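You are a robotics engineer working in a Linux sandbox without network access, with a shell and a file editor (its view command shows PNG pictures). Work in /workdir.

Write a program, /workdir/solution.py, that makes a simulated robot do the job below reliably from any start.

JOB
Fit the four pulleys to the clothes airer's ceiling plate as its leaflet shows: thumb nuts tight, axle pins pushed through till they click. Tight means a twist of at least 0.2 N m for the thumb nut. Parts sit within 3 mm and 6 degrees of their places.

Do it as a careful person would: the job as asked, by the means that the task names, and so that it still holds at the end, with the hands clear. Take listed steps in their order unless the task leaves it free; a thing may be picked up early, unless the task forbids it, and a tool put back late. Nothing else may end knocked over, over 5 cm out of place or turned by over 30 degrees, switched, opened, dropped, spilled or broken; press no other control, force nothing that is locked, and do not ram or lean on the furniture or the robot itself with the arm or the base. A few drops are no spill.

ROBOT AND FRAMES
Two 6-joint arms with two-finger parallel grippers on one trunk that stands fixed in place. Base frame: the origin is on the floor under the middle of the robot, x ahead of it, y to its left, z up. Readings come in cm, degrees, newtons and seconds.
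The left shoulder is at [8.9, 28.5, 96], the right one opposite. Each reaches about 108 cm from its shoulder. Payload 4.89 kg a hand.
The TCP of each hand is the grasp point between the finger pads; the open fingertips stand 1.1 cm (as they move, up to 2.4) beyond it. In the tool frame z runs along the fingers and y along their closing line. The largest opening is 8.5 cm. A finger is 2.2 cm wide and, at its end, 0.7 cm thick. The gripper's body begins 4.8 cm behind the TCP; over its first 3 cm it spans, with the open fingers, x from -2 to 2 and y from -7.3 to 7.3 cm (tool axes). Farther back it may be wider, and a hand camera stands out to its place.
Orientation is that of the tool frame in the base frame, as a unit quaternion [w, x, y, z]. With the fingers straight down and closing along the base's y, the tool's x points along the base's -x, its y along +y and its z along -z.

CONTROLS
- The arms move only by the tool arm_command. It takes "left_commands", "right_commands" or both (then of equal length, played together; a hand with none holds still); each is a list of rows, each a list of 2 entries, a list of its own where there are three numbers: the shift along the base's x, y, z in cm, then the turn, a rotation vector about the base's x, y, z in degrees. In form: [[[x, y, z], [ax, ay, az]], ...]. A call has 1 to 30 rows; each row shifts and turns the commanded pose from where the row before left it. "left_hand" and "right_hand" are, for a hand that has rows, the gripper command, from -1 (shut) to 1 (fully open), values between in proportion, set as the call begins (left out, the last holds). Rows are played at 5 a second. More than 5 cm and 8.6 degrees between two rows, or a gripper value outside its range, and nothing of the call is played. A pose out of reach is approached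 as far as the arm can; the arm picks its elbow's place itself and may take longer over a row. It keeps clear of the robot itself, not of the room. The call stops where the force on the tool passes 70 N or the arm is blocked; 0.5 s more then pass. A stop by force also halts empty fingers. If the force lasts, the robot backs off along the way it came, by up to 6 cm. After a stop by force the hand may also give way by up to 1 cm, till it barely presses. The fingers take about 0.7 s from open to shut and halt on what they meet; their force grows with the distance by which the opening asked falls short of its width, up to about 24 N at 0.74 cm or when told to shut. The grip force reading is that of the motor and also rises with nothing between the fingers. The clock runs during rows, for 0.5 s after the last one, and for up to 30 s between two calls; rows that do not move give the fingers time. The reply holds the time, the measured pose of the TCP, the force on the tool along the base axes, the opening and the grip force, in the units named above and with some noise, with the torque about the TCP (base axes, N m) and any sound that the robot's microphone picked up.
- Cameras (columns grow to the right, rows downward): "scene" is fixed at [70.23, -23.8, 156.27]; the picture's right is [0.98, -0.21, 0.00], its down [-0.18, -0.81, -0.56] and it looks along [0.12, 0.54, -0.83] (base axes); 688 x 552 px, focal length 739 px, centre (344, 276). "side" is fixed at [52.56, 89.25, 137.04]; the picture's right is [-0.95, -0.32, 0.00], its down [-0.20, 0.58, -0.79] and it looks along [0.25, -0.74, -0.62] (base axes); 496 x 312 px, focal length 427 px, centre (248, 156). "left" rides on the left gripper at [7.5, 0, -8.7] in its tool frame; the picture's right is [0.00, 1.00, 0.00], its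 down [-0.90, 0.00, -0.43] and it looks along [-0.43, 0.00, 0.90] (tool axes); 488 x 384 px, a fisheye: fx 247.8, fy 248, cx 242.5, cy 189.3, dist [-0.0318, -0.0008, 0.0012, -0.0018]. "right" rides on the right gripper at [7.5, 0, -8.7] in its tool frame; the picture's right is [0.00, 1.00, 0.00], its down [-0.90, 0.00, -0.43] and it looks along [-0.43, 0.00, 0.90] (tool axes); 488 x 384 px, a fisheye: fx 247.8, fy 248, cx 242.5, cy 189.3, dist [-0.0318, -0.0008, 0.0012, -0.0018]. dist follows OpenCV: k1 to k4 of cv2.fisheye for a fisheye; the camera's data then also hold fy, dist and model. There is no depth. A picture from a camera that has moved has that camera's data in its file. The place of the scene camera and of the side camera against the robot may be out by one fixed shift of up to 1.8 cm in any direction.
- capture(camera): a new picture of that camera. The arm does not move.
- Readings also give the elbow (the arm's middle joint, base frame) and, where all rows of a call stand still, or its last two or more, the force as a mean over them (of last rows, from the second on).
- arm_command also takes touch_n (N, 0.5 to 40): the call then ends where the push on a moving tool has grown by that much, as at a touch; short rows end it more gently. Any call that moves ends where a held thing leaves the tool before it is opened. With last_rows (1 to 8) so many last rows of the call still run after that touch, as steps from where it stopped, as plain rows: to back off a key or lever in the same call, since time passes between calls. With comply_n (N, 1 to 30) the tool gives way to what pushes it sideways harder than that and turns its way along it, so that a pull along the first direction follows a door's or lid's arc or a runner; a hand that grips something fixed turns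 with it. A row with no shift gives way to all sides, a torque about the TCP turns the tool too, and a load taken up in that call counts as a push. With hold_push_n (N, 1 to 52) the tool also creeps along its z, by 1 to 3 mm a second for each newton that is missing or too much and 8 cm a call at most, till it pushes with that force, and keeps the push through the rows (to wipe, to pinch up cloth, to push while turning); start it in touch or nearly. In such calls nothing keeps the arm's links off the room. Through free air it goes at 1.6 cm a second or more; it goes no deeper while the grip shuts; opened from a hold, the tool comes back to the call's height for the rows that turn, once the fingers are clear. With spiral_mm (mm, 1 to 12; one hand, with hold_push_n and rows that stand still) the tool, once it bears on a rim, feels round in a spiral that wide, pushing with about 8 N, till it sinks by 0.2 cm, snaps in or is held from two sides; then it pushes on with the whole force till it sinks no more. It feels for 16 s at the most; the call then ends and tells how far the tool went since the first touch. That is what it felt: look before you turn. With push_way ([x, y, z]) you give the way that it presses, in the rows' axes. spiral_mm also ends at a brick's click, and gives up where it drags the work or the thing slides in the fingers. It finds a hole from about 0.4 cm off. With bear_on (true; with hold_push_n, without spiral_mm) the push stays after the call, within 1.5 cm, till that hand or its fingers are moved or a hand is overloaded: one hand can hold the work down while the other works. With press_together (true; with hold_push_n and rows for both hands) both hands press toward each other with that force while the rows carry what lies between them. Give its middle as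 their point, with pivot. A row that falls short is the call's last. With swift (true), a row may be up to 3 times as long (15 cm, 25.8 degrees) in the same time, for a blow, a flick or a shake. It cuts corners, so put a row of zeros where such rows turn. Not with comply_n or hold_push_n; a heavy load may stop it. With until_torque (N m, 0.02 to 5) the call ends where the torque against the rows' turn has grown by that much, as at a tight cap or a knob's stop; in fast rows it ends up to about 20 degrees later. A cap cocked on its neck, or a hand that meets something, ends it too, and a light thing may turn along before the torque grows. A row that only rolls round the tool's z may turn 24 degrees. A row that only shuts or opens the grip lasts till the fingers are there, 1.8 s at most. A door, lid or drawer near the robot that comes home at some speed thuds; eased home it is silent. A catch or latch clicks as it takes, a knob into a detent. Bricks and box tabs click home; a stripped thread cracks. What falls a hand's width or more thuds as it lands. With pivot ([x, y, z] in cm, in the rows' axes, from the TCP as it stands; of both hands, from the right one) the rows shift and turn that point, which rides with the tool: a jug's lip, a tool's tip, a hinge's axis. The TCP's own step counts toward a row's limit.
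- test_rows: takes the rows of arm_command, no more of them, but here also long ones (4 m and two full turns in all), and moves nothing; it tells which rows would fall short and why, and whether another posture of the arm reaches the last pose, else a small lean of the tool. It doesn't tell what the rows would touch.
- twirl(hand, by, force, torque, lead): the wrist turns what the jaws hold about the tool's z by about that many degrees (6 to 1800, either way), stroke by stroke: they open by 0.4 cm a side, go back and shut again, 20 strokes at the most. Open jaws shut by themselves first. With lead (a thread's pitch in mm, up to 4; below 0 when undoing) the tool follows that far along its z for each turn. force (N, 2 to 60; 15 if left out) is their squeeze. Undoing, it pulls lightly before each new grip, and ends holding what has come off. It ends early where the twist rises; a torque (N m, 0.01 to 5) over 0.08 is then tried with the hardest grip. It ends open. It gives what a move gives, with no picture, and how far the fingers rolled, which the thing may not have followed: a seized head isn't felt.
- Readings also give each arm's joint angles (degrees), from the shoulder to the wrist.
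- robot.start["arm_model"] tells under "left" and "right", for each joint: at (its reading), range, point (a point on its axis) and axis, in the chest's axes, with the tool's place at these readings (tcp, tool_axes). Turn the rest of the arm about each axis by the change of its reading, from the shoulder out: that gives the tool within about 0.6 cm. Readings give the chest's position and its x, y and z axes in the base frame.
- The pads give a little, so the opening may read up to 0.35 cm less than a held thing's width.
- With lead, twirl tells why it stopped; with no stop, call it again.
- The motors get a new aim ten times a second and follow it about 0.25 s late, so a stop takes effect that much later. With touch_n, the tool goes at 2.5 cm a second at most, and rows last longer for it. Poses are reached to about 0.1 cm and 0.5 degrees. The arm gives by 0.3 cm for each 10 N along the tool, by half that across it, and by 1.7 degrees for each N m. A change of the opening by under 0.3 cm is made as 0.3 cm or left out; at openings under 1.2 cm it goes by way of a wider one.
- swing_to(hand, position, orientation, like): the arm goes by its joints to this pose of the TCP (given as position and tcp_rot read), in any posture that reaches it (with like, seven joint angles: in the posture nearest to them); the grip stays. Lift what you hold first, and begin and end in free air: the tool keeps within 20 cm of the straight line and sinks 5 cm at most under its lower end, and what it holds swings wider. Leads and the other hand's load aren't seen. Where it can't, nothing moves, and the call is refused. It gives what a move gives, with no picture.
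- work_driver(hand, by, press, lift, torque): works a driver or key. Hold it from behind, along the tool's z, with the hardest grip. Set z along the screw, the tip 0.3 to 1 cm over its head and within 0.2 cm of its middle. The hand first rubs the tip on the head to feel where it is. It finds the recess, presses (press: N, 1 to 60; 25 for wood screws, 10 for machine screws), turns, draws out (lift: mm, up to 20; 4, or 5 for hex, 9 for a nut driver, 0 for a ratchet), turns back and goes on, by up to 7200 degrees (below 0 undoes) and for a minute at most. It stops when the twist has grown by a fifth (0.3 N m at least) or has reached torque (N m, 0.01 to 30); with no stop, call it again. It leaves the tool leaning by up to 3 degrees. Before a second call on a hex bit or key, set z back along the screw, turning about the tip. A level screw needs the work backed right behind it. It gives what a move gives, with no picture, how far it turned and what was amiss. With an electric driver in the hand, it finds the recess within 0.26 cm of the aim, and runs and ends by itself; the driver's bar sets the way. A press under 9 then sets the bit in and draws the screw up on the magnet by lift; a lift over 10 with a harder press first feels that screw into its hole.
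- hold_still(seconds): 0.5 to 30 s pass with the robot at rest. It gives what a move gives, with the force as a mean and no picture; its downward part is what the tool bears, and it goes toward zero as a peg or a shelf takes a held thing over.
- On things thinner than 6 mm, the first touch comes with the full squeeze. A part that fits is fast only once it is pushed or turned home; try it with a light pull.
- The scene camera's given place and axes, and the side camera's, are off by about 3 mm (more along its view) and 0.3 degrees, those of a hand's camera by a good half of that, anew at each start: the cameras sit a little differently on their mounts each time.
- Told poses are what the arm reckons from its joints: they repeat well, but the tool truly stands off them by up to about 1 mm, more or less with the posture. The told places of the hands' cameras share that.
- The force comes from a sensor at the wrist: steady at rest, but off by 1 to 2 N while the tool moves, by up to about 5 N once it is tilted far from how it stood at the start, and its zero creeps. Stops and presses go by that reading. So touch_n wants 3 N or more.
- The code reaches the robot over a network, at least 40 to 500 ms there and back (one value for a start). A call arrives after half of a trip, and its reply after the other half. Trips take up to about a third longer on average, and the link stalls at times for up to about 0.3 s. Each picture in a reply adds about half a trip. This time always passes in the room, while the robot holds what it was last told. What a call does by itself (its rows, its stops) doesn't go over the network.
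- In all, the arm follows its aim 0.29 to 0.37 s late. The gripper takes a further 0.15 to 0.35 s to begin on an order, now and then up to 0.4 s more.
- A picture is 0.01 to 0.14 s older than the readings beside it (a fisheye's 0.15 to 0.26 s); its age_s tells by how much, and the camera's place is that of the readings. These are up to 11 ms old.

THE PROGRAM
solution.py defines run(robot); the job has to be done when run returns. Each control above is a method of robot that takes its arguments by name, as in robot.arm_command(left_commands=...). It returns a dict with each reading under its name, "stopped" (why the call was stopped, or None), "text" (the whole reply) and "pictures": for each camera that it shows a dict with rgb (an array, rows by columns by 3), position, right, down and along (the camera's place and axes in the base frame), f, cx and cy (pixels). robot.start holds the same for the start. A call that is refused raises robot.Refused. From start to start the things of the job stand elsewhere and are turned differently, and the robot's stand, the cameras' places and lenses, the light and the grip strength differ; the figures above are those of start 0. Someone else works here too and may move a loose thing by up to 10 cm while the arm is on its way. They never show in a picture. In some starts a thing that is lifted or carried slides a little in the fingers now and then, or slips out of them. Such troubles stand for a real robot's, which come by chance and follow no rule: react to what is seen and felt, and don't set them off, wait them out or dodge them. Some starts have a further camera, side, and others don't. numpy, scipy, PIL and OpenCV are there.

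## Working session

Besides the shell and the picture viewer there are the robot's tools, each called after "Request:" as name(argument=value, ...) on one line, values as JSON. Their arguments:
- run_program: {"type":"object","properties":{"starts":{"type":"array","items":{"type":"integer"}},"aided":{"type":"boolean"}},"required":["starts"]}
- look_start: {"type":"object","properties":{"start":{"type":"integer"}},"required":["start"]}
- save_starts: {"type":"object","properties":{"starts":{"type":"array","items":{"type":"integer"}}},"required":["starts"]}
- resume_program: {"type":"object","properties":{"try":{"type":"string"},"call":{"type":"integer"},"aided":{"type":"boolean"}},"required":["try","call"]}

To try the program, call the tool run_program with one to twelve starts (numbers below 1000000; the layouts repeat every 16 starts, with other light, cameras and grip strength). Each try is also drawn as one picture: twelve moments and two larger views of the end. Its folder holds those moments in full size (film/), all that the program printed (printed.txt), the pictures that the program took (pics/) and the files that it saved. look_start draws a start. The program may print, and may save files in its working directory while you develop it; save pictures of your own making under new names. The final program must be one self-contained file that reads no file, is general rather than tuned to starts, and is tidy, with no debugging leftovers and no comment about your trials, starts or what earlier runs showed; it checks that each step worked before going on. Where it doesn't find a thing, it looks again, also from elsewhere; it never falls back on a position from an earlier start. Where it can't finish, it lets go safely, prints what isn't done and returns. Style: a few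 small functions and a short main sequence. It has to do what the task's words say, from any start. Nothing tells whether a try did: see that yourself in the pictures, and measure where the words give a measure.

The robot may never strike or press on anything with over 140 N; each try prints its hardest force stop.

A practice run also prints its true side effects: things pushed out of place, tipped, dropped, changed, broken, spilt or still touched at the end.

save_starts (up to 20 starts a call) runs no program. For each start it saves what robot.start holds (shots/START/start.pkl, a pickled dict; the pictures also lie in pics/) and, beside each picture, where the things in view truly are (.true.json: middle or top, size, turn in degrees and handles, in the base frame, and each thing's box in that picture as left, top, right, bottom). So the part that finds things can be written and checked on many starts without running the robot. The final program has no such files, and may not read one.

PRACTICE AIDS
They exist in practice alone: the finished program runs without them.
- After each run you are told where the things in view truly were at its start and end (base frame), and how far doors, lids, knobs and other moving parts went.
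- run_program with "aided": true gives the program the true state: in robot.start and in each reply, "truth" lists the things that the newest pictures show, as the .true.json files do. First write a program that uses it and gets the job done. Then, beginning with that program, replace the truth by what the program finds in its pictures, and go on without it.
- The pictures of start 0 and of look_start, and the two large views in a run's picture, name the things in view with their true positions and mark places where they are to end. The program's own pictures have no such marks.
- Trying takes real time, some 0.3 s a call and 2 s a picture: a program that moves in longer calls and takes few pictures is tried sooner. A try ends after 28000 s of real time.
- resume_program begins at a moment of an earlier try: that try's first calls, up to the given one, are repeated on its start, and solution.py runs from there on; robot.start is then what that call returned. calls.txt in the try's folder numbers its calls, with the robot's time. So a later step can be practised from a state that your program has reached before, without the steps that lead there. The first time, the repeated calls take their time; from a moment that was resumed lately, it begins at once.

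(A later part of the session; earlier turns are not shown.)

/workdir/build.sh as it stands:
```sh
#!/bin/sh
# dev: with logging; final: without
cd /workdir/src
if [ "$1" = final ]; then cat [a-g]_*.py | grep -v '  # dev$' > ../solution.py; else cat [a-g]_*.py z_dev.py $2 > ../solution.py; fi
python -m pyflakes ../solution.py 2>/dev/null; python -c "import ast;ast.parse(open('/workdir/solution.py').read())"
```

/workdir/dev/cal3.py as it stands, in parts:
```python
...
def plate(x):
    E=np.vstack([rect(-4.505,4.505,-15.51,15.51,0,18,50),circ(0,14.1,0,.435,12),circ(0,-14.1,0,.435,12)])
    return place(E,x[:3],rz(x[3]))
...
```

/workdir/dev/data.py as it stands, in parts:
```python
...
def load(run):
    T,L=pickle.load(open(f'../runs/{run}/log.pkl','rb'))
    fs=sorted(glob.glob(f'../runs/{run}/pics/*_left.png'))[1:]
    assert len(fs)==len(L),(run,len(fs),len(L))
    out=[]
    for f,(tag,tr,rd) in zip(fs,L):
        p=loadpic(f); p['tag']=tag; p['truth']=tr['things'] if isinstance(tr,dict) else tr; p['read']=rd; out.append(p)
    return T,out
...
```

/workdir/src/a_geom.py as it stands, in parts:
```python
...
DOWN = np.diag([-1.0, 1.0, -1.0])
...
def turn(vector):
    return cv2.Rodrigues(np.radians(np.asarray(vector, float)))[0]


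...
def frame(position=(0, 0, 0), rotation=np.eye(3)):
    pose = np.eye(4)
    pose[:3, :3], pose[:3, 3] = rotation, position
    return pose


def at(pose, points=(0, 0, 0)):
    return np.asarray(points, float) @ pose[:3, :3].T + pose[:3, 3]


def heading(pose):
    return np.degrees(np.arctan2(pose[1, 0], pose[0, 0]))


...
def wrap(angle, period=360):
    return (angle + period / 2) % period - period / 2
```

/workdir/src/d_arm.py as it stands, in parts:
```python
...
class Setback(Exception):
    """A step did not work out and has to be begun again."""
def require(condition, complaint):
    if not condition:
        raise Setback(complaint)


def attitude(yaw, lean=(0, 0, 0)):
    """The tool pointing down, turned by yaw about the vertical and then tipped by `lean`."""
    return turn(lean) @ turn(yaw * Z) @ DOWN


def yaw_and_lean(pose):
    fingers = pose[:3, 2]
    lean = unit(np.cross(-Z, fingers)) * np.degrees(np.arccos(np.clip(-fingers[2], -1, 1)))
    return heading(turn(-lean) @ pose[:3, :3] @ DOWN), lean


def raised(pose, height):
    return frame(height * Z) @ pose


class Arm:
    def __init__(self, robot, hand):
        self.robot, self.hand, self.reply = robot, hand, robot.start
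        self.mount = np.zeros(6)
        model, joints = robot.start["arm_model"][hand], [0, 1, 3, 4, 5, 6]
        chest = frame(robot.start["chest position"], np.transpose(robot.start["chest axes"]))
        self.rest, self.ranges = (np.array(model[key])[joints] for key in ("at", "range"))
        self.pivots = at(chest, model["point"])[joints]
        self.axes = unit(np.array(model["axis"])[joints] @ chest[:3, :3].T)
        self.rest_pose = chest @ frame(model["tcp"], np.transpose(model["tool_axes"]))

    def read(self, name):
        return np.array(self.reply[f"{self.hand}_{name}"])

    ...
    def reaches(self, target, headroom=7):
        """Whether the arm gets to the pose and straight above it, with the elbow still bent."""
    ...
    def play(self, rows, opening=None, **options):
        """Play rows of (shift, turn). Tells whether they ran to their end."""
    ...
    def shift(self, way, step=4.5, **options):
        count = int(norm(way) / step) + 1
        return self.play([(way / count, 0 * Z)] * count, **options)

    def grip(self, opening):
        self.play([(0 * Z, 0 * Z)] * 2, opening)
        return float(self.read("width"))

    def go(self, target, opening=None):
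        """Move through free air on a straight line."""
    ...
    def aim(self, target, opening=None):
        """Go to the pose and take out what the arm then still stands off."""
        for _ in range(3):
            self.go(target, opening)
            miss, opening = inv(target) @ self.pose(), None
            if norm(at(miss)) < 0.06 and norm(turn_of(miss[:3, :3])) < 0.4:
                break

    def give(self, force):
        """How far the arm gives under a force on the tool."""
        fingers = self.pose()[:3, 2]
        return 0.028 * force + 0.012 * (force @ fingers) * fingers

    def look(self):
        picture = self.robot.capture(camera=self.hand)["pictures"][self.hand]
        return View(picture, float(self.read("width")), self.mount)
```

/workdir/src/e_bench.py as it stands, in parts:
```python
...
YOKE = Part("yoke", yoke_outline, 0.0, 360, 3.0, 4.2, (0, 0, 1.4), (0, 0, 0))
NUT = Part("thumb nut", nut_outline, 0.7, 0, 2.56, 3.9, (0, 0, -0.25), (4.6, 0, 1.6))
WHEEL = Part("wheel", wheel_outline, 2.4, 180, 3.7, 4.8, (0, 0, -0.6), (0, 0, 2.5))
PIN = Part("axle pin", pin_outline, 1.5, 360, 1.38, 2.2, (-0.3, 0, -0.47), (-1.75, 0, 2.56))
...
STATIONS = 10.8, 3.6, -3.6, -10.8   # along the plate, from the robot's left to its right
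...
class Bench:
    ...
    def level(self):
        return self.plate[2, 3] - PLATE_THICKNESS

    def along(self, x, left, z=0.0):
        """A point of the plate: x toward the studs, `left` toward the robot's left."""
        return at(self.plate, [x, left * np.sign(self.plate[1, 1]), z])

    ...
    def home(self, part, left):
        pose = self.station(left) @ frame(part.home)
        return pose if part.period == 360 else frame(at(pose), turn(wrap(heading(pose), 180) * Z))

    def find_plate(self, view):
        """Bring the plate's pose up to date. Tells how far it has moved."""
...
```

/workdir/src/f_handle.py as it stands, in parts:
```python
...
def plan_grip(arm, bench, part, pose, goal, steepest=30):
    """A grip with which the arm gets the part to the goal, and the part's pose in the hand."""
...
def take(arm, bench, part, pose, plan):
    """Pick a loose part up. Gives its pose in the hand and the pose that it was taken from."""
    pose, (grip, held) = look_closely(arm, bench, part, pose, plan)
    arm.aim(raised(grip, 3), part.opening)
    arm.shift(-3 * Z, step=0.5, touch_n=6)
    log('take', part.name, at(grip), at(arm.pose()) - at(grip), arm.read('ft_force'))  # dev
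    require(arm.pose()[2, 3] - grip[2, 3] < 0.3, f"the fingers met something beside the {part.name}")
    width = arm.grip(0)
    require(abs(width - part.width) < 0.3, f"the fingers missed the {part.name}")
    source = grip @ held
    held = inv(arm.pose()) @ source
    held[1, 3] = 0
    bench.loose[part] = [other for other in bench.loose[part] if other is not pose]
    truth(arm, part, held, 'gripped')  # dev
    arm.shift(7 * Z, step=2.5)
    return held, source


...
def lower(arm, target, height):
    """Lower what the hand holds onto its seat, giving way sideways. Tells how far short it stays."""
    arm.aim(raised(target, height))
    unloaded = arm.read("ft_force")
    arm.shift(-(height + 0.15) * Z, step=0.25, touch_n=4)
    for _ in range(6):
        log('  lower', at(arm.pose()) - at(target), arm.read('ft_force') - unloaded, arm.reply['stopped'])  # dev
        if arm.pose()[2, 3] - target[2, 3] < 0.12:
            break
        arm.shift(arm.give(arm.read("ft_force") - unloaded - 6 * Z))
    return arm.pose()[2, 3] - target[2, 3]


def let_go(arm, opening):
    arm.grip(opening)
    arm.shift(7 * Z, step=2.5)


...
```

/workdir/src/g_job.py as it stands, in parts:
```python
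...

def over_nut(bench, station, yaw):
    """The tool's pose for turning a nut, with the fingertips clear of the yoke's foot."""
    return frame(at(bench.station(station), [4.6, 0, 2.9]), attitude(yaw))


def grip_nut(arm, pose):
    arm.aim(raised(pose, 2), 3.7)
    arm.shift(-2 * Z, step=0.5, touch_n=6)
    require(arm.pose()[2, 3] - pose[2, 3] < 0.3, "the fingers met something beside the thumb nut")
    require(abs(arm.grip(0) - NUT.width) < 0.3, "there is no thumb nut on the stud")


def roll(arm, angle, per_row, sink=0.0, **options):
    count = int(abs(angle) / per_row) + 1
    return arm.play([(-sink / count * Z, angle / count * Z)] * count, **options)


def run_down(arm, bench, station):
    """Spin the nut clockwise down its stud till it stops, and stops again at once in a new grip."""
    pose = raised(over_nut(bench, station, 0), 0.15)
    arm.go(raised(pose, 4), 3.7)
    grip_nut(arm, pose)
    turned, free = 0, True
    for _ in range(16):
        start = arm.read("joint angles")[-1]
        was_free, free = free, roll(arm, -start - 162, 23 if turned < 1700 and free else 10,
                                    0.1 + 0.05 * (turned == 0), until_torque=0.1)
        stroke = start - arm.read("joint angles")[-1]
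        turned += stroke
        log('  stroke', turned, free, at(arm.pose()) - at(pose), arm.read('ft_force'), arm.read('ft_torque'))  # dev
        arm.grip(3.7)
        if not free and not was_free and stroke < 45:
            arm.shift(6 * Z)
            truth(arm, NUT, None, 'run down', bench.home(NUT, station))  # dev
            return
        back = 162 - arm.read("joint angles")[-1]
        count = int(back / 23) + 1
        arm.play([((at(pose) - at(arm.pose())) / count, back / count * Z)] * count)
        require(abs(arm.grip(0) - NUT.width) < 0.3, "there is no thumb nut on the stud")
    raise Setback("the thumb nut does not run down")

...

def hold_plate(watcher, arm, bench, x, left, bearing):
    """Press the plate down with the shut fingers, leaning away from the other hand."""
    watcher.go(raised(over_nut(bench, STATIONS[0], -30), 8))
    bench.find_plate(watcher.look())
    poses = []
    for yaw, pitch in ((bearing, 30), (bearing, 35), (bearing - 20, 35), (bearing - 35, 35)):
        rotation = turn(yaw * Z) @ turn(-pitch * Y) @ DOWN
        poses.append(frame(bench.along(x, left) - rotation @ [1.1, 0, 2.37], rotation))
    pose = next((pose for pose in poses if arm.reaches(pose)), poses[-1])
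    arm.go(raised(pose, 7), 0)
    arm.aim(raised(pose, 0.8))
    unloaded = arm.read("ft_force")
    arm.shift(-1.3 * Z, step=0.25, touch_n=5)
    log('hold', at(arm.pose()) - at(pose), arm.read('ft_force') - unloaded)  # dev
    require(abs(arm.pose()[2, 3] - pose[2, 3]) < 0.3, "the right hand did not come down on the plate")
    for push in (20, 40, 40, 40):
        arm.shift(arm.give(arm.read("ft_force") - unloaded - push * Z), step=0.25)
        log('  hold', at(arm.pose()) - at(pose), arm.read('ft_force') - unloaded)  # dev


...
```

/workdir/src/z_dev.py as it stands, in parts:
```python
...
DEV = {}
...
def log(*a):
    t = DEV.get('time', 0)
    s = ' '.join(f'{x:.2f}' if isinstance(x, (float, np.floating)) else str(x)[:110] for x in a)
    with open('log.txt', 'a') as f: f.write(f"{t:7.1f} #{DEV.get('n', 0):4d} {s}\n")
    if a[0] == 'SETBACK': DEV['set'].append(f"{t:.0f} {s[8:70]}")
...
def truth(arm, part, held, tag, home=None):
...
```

```bash
cd /workdir; awk '$1>515' runs/018_start211/log.txt | cut -c1-150; echo; awk '$1>135 && $1<166' runs/018_start213/log.txt | cut -c1-130; echo;  awk '$1>24 && $1<58' runs/018_start210/log.txt | cut -c1-130; python - <<'EOF'
import json,glob
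f=sorted(glob.glob('/workdir/shots/0/pics/*left*.true.json'))
print(open(f[0]).read()[:1500] if f else glob.glob('/workdir/shots/0/*'))
EOF
```

```text
  515.5 # 268    TRUE run down thumb nut [ 0.05 -0.15 -0.63] yaw -99.00 tilt 0 [72.7, 74.1]
  515.5 # 268 STEP set thumb nut 4
  521.4 # 270   spot thumb nut [70.6  -1.1  72.73] -0.02 1.78
  527.2 # 273 take thumb nut [70.6  -1.1  74.78] [ 0.04 -0.07 -0.03] [ 0.1 -0.2  0.5]
  528.8 # 275    TRUE gripped thumb nut [ 0.12 -0.14 -0.03] yaw -2.00 tilt 0 [72.0, 73.4]
  530.7 # 276    STOPPED stopped in row 3 (left hand): the held thing left the tool; the commanded pose is now the measured one 
  534.0 # 279 plate [86.47 17.93 72.45] 0.17 1.00
  534.0 # 279 SETBACK put_on the thumb nut slipped out None
  547.2 # 289   spot thumb nut [70.06 -2.25 72.73] 23.49 1.68
  550.2 # 291   spot thumb nut [69.89 -2.36 72.73] -13.28 1.57
  555.4 # 294 take thumb nut [69.89 -2.36 74.78] [-0.04  0.03 -0.03] [-0.7  0.2  0.5]
  557.3 # 296    TRUE gripped thumb nut [ 0.23 -0.14 -0.03] yaw -45.00 tilt 180 [72.0, 73.4]
  562.4 # 300 plate [86.48 17.92 72.42] 0.14 0.94
  562.4 # 300 held thumb nut [-0.09  0.04  0.  ] 0.48
  562.4 # 300    TRUE held thumb nut [ 0.17 -0.15 -0.03] yaw -10.00 tilt 179 [75.9, 77.3]
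  565.8 # 302   lower [-0.01  0.02  0.58] [0.1 0.5 1.2] stopped in row 6 (left hand): the force on the tool changed by as much as was asked; the comma
  566.9 # 303   lower [-0.01  0.01  0.57] [-0.7  0.9  3.8] None
  567.9 # 304   lower [-0.    0.01  0.57] [-1.4  0.8  5.4] None
  569.0 # 305   lower [0.01 0.01 0.57] [-1.1  0.8  5.7] None
  570.0 # 306   lower [-0.02  0.02  0.57] [ 1.7 -0.9  4.7] None
  571.1 # 307   lower [-0.01  0.02  0.57] [-1.1  0.8  5.5] None
  582.5 # 314 SETBACK put_on the thumb nut did not go down into its place None
  587.2 # 318   spot thumb nut [69.86 -2.27 72.73] 7.59 1.41
  591.0 # 320 take thumb nut [69.86 -2.27 74.78] [-0.03  0.03 -0.07] [0.1 0.1 0.4]
  592.9 # 321 SETBACK put_on the fingers missed the thumb nut None
  598.0 # 325 SETBACK put_on the thumb nut is gone None

  138.7 #  79 plate [81.13 11.63 72.22] -177.69 0.80
  138.7 #  79 held yoke [-0.15 -0.05  0.  ] 0.95
  138.7 #  79    TRUE held yoke [-0.04  0.07  0.01] yaw -0.06 tilt 90 [75.8, 79.2]
  144.5 #  83   lower [-0.06 -0.03  1.54] [-0.1  0.   2.9] stopped in row 5 (left hand): the force on the tool changed by as much 
  145.6 #  84   lower [-0.06 -0.05  1.54] [-0.3 -0.5  4.1] None
  146.7 #  85   lower [-0.05 -0.06  1.53] [-0.2 -0.3  6.2] None
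  147.8 #  86   lower [-0.05 -0.06  1.53] [-0.1 -0.3  6.1] None
  148.8 #  87   lower [-0.05 -0.06  1.53] [-0.1 -0.4  6.1] None
  149.9 #  88   lower [-0.05 -0.06  1.53] [-0.4 -0.4  6.3] None
  164.3 #  95 SETBACK put_on the yoke did not go down into its place None

   25.8 #  17 calibrated [82.57 18.46 72.49] 0.85 0.99 [-0.05  0.02 -0.36 -0.26  0.03  0.07] [1.08 0.07]
   25.8 #  17   spot yoke [93.36 26.83 72.09] -9.40 1.87
   25.8 #  17   spot yoke [94.98  4.12 72.09] 8.54 1.83
   25.8 #  17   spot yoke [91.54 19.04 72.09] 12.69 1.80
   25.8 #  17   spot yoke [92.54 12.37 72.09] 3.26 1.72
   25.8 #  17   spot thumb nut [74.35 16.75 72.79] 9.66 1.89
   25.8 #  17   spot thumb nut [62.04 13.3  72.79] -18.07 1.84
   25.8 #  17   spot thumb nut [72.35 -0.17 72.79] -22.49 1.79
   25.8 #  17   spot thumb nut [96.38 -2.34 72.79] 16.13 1.69
   25.8 #  17   spot wheel [75.77 39.54 74.49] 4.19 1.89
   25.8 #  17   spot wheel [85.75 40.83 74.49] 8.24 1.83
   25.8 #  17   spot wheel [70.78 38.78 74.49] 9.06 1.82
   25.8 #  17   spot wheel [80.86 40.18 74.49] 12.70 1.75
   25.8 #  17   spot axle pin [66.78  9.97 73.59] 0.29 1.86
   25.8 #  17   spot axle pin [66.74 15.07 73.59] -2.12 1.85
   25.8 #  17   spot axle pin [66.78 20.02 73.59] -0.85 1.83
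   25.8 #  17   spot axle pin [66.79 24.98 73.59] 0.17 1.82
   25.8 #  17   spot axle pin [95.83  0.52 73.59] 102.63 1.44
   25.8 #  17 STEP set yoke 1
   33.9 #  19   spot yoke [93.38 26.88 72.09] -9.38 1.82
   33.9 #  19   spot yoke [91.47 19.07 72.09] 12.88 1.55
   37.7 #  21 take yoke [93.38 26.88 75.79] [ 0.02 -0.01  0.  ] [0.3 0.6 0.7]
   39.5 #  22 SETBACK put_on the fingers missed the yoke None
   44.4 #  26   spot yoke [91.49 19.06 72.09] 12.90 1.56
   44.4 #  26 SETBACK put_on the yoke is gone None
   49.4 #  30   spot yoke [91.5  19.05 72.09] 12.77 1.78
   49.4 #  30   spot yoke [92.49 12.39 72.09] 3.78 1.53
   53.8 #  32 take yoke [91.5  19.05 75.79] [-0.01 -0.04 -0.01] [0.1 1.  0.7]
   55.6 #  34    TRUE gripped yoke [-0.01 -0.01 -0.09] yaw 0.23 tilt 90 [72.0, 75.4]
{"time_s": 0.0, "things": [{"name": "ceiling plate", "centre": [78.5, 26.3, 72.9], "size": [31.0, 9.0, 1.9], "yaw": -86.0, "tilt": 0, "foot_top_z": [72.0, 73.9], "box": [110, 217, 258, 262]}, {"name": "pulley yoke", "centre": [93.1, 42.5, 73.7], "size": [3.0, 3.4, 7.0], "yaw": -67.0, "tilt": 90, "foot_top_z": [72.0, 75.4], "box": [245, 280, 268, 301]}, {"name": "pulley wheel", "centre": [69.9, 47.8, 74.4], "size": [3.7, 3.7, 1.3], "yaw": -92.0, "tilt": 90, "foot_top_z": [72.5, 76.2], "box": [282, 206, 304, 222]}, {"name": "pulley yoke", "centre": [94.8, 31.6, 73.7], "size": [3.0, 3.4, 7.0], "yaw": -120.0, "tilt": 90, "foot_top_z": [72.0, 75.4], "box": [200, 283, 224, 305]}, {"name": "pulley wheel", "centre": [74.9, 47.6, 74.4], "size": [3.7, 3.7, 1.3], "yaw": -92.0, "tilt": 90, "foot_top_z": [72.5, 76.2], "box": [278, 230, 300, 246]}, {"name": "pulley yoke", "centre": [93.7, 24.6, 73.7], "size": [3.0, 3.4, 7.0], "yaw": -96.0, "tilt": 90, "foot_top_z": [72.0, 75.4], "box": [173, 280, 190, 300]}, {"name":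 "pulley wheel", "centre": [79.9, 47.4, 74.4], "size": [3.7, 3.7, 1.3], "yaw": -92.0, "tilt": 90, "foot_top_z": [72.5, 76.2], "box": [275, 250, 295, 265]}, {"name": "pulley yoke", "centre": [97.0, 17.8, 73.7], "size": [3.0, 3.4, 7.0], "yaw": -110.0, "tilt": 90, "foot_top_z": [72.0, 75.4], "box": [150, 286, 169, 307]}, {"name": "pulley wheel", "centre": [84.9, 47.3, 74.4], "size": [3.7, 3.7, 1.3], "yaw": -92.0, "tilt": 90, "foot_top_z": [72.5, 76.2], "box": [273, 267, 291, 282]}
```

```bash
cd /workdir; python - <<'EOF'
import pickle
s=pickle.load(open('shots/0/start.pkl','rb'))
print(s['arm_model']['left']['range'], s.keys())
p='src/g_job.py'; s=open(p).read()
a=s.index('def over_nut'); b=s.index('def hold_plate')
s=s[:a]+'''def over_nut(bench, station, yaw):
    """The tool's pose for turning a nut, with the fingertips clear of the yoke's foot."""
    return frame(at(bench.station(station), [4.6, 0, 2.9]), attitude(bench.skew() + yaw))


def pinch_nut(arm):
    """Grip the nut, and move the hand to where it no longer drags the plate sideways."""
    unloaded = arm.read("ft_force")
    require(abs(arm.grip(0) - NUT.width) < 0.3, "there is no thumb nut on the stud")
    log('  pinch', at(arm.pose()), arm.read('ft_force') - unloaded)  # dev
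    return arm.give((arm.read("ft_force") - unloaded) * [1, 1, 0])


def reach_for_nut(arm, pose):
    arm.aim(raised(pose, 2), 3.7)
    arm.shift(-2 * Z, step=0.5, touch_n=6)
    require(arm.pose()[2, 3] - pose[2, 3] < 0.3, "the fingers met something beside the thumb nut")


def roll(arm, angle, per_row, shift=0 * Z, opening=None, **options):
    """Roll the wrist. A new opening gets three rows to itself first."""
    count = int(abs(angle) / per_row) + 1
    rows = [(0 * Z, 0 * Z)] * (3 * (opening is not None)) + [(shift / count, angle / count * Z)] * count
    return arm.play(rows, opening, **options)


def run_down(arm, bench, station):
    """Spin the nut clockwise down its stud till it stops, and stops again at once in a new grip."""
    def wrist():
        return arm.read("joint angles")[-1]

    pose = raised(over_nut(bench, station, 0), 0.15)
    arm.go(raised(pose, 4), 3.7)
    roll(arm, 72 - wrist(), 23)
    reach_for_nut(arm, frame(at(pose), arm.pose()[:3, :3]))
    roll(arm, 90, 23, pinch_nut(arm), 3.7)
    turned, free = 0, True
    for _ in range(16):
        start, was_free = wrist(), free
        sink = -(0.1 + 0.05 * (turned == 0)) * Z
        free = roll(arm, -start - 162, 23 if turned < 1800 and free else 10, pinch_nut(arm) + sink,
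                    until_torque=0.1)
        stroke = start - wrist()
        turned += stroke
        log('  stroke', turned, free, at(arm.pose()), arm.read('ft_force'), arm.read('ft_torque'))  # dev
        if not free and not was_free and stroke < 45:
            let_go(arm, 3.7)
            truth(arm, NUT, None, 'run down', bench.home(NUT, station))  # dev
            return
        roll(arm, 162 - wrist(), 23, -sink if free else (pose[2, 3] - arm.pose()[2, 3]) * Z, 3.7)
        log('  back', at(arm.pose()), arm.read('ft_force'))  # dev
    raise Setback("the thumb nut does not run down")


def tighten(arm, bench, station):
    """Twist the nut tight, with the hand's camera turned away from the hand that holds the plate."""
    arm.go(raised(over_nut(bench, station, -75), 5), 3.7)
    bench.find_plate(arm.look())
    for _ in range(4):
        reach_for_nut(arm, over_nut(bench, station, -75))
        unloaded, centring = arm.read("ft_torque")[2], pinch_nut(arm)
        for _ in range(3):
            roll(arm, -11.9, 4, centring / 3)
            twist = arm.read("ft_torque")[2] - unloaded
            log('  twist', twist, yaw_and_lean(arm.pose())[0], arm.read('ft_force'), arm.read('grasp_force'))  # dev
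            if twist > 0.3:
                let_go(arm, 3.7)
                truth(arm, NUT, None, 'twisted', bench.home(NUT, station))  # dev
                return
        let_go(arm, 3.7)
    raise Setback("the thumb nut does not get tight")


'''+s[b:]
s=s.replace("rotation = turn(yaw * Z) @ turn(-pitch * Y) @ DOWN\n        poses.append","rotation = turn((bench.skew() + yaw) * Z) @ turn(-pitch * Y) @ DOWN\n        poses.append")
open(p,'w').write(s)
p='src/e_bench.py'; s=open(p).read()
s=s.replace('''    def along(self''','''    def skew(self):
        return wrap(heading(self.plate), 180)

    def along(self''')
open(p,'w').write(s)
p='src/f_handle.py'; s=open(p).read()
s=s.replace('''    arm.shift(7 * Z, step=2.5)
    return held, source''','''    require(arm.shift(7 * Z, step=2.5), f"the {part.name} slipped out")
    return held, source''')
s=s.replace('''    for _ in range(6):
        log('  lower', at(arm.pose()) - at(target), arm.read('ft_force') - unloaded, arm.reply['stopped'])  # dev
        if arm.pose()[2, 3] - target[2, 3] < 0.12:
            break
        arm.shift(arm.give(arm.read("ft_force") - unloaded - 6 * Z))
''','''    for tries in range(9):
        log('  lower', at(arm.pose()) - at(target), arm.read('ft_force') - unloaded, bool(arm.reply['stopped']))  # dev
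        if arm.pose()[2, 3] - target[2, 3] < 0.12:
            break
        if tries == 4 and (arm.read("ft_force") - unloaded)[2] > 4.5:
            arm.play([(0 * Z, 0 * Z)] * 3, hold_push_n=8, spiral_mm=3)
            log('  spiral', arm.reply['text'][:110], arm.reply['text'][110:220], arm.reply['text'][-220:-110], arm.reply['text'][-110:])  # dev
        else:
            arm.shift(arm.give(arm.read("ft_force") - unloaded - 6 * Z))
''')
open(p,'w').write(s)
EOF
cat > dev/exp1.py <<'EOF'

RNG = np.random.default_rng()
SAMPLES = []
def snap(arm, tag, part, extra=None):
    r = DEV['robot'].capture(camera=arm.hand)
    SAMPLES.append(dict(tag=tag, part=part.name, picture=r['pictures'][arm.hand], width=float(arm.read('width')), mount=arm.mount.copy(), truth=r.get('truth'), tool=arm.pose(), extra=extra))
    pickle.dump(SAMPLES, open('samples.pkl', 'wb'))
def drop(left, right, bench, part):
    station = STATIONS[RNG.integers(4)]
    h = RNG.choice([2.0, 3.5, 5.0, 7.0])
    kind = 'drop'
    try:
        if not bench.loose[part]: return
        pose = bench.loose[part][0]
        goal = bench.home(part, station)
        plan = lambda p: plan_grip(left, bench, part, p, goal)
        if not plan(pose):
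            bench.loose[part].pop(0); return
        held, source = take(left, bench, part, pose, plan)
        snap(left, 'held', part, held)
        t = RNG.uniform(0, 1) if h > 4 else 0
        place = at(source) * (1 - t) + t * at(goal); place[2] = at(source)[2]
        if t and norm((place - at(bench.station(DEV['station'])))[:2]) < 6: place = at(source)
        left.go(frame(place + 7 * Z, source[:3, :3]) @ inv(held))
        left.go(frame(place + h * Z, source[:3, :3]) @ inv(held))
        truth(left, part, held, 'before drop')
        left.grip(part.opening + 1)
    except Setback as e:
        kind = 'SLIP' if 'held thing left' in (left.reply['stopped'] or '') else 'fail'
        log('SETBACK', 'drop', e, kind)
        h = left.pose()[2, 3] - 74.5
    where = at(left.pose()); where[2] = bench.level()
    left.shift(5 * Z, opening=8.5)
    for offset, yaw, pitch in (((-2, 0, 12), 0, 15), ((-1, -3, 9), 60, 15), ((-1, 3, 9), -60, 15)):
        target = frame(where + offset, turn(yaw * Z) @ turn(-pitch * Y) @ DOWN)
        if not left.reaches(target, 0): target = frame(where + offset - 6 * X, turn(yaw * Z / 2) @ turn(-25 * Y) @ DOWN)
        left.go(target)
        snap(left, kind, part, dict(where=where, h=h, plate=bench.plate))
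    T = SAMPLES[-1]['truth']; T = T['things'] if isinstance(T, dict) else T
    c = sorted([t for t in T if part.name in t['name']], key=lambda t: norm(where[:2] - t['centre'][:2]))
    log('DROPPED', kind, part.name, h, where, *[f"{t['centre']} yaw {t['yaw']} tilt {t['tilt']} {t['foot_top_z']}" for t in c[:2]])
def leaflet(left, right, bench):
    station = DEV['station'] = STATIONS[RNG.integers(4)]
    log('STATION', station)
    yield "survey", left, survey, left, bench
    yield "yoke", left, put_on, left, right, bench, YOKE, station
    yield "nut", left, put_on, left, right, bench, NUT, station
    yield "run", left, run_down, left, bench, station
    yield "hold", right, hold_plate, left, right, bench, -3.3, -14.9, 90
    yield "tighten", left, tighten, left, bench, station
    yield "free", right, park, right
    yield "wheel", left, put_on, left, right, bench, WHEEL, station
    yield "hold", right, hold_plate, left, right, bench, *((3.5, -7.2, 65) if station > 0 else (3.3, -14.9, 90))
    yield "pin", left, insert_pin, left, right, bench, station
    yield "click", left, click_pin, left, bench, station
    yield "free", right, park, right
    for part in (PIN, WHEEL, NUT, YOKE):
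        for _ in range(3):
            yield "drop", left, drop, left, right, bench, part
def persist(arm, step, *arguments):
    for tries_left in range(1, -1, -1):
        try:
            return step(*arguments)
        except (Setback, DEV['robot'].Refused) as setback:
            log('SETBACK', step.__name__, setback, arm.reply['stopped'])
            snap(arm, 'setback', NUT)
            let_go(arm, arm.read("width") + 1)
EOF
./build.sh dev ../dev/exp1.py
```

```text
[[-170.0, 170.0], [-95.0, 112.0], [0.0, 0.0], [2.0, 164.0], [-66.0, 273.0], [-170.0, 170.0], [-175.0, 175.0]] dict_keys(['stopped', 'text', 'time', 'left_position', 'left_tcp_rot', 'left_ft_force', 'left_ft_torque', 'left_width', 'left_grasp_force', 'left_joint angles', 'left_elbow', 'right_position', 'right_tcp_rot', 'right_ft_force', 'right_ft_torque', 'right_width', 'right_grasp_force', 'right_joint angles', 'right_elbow', 'chest position', 'chest axes', 'pictures', 'arm_model'])
```

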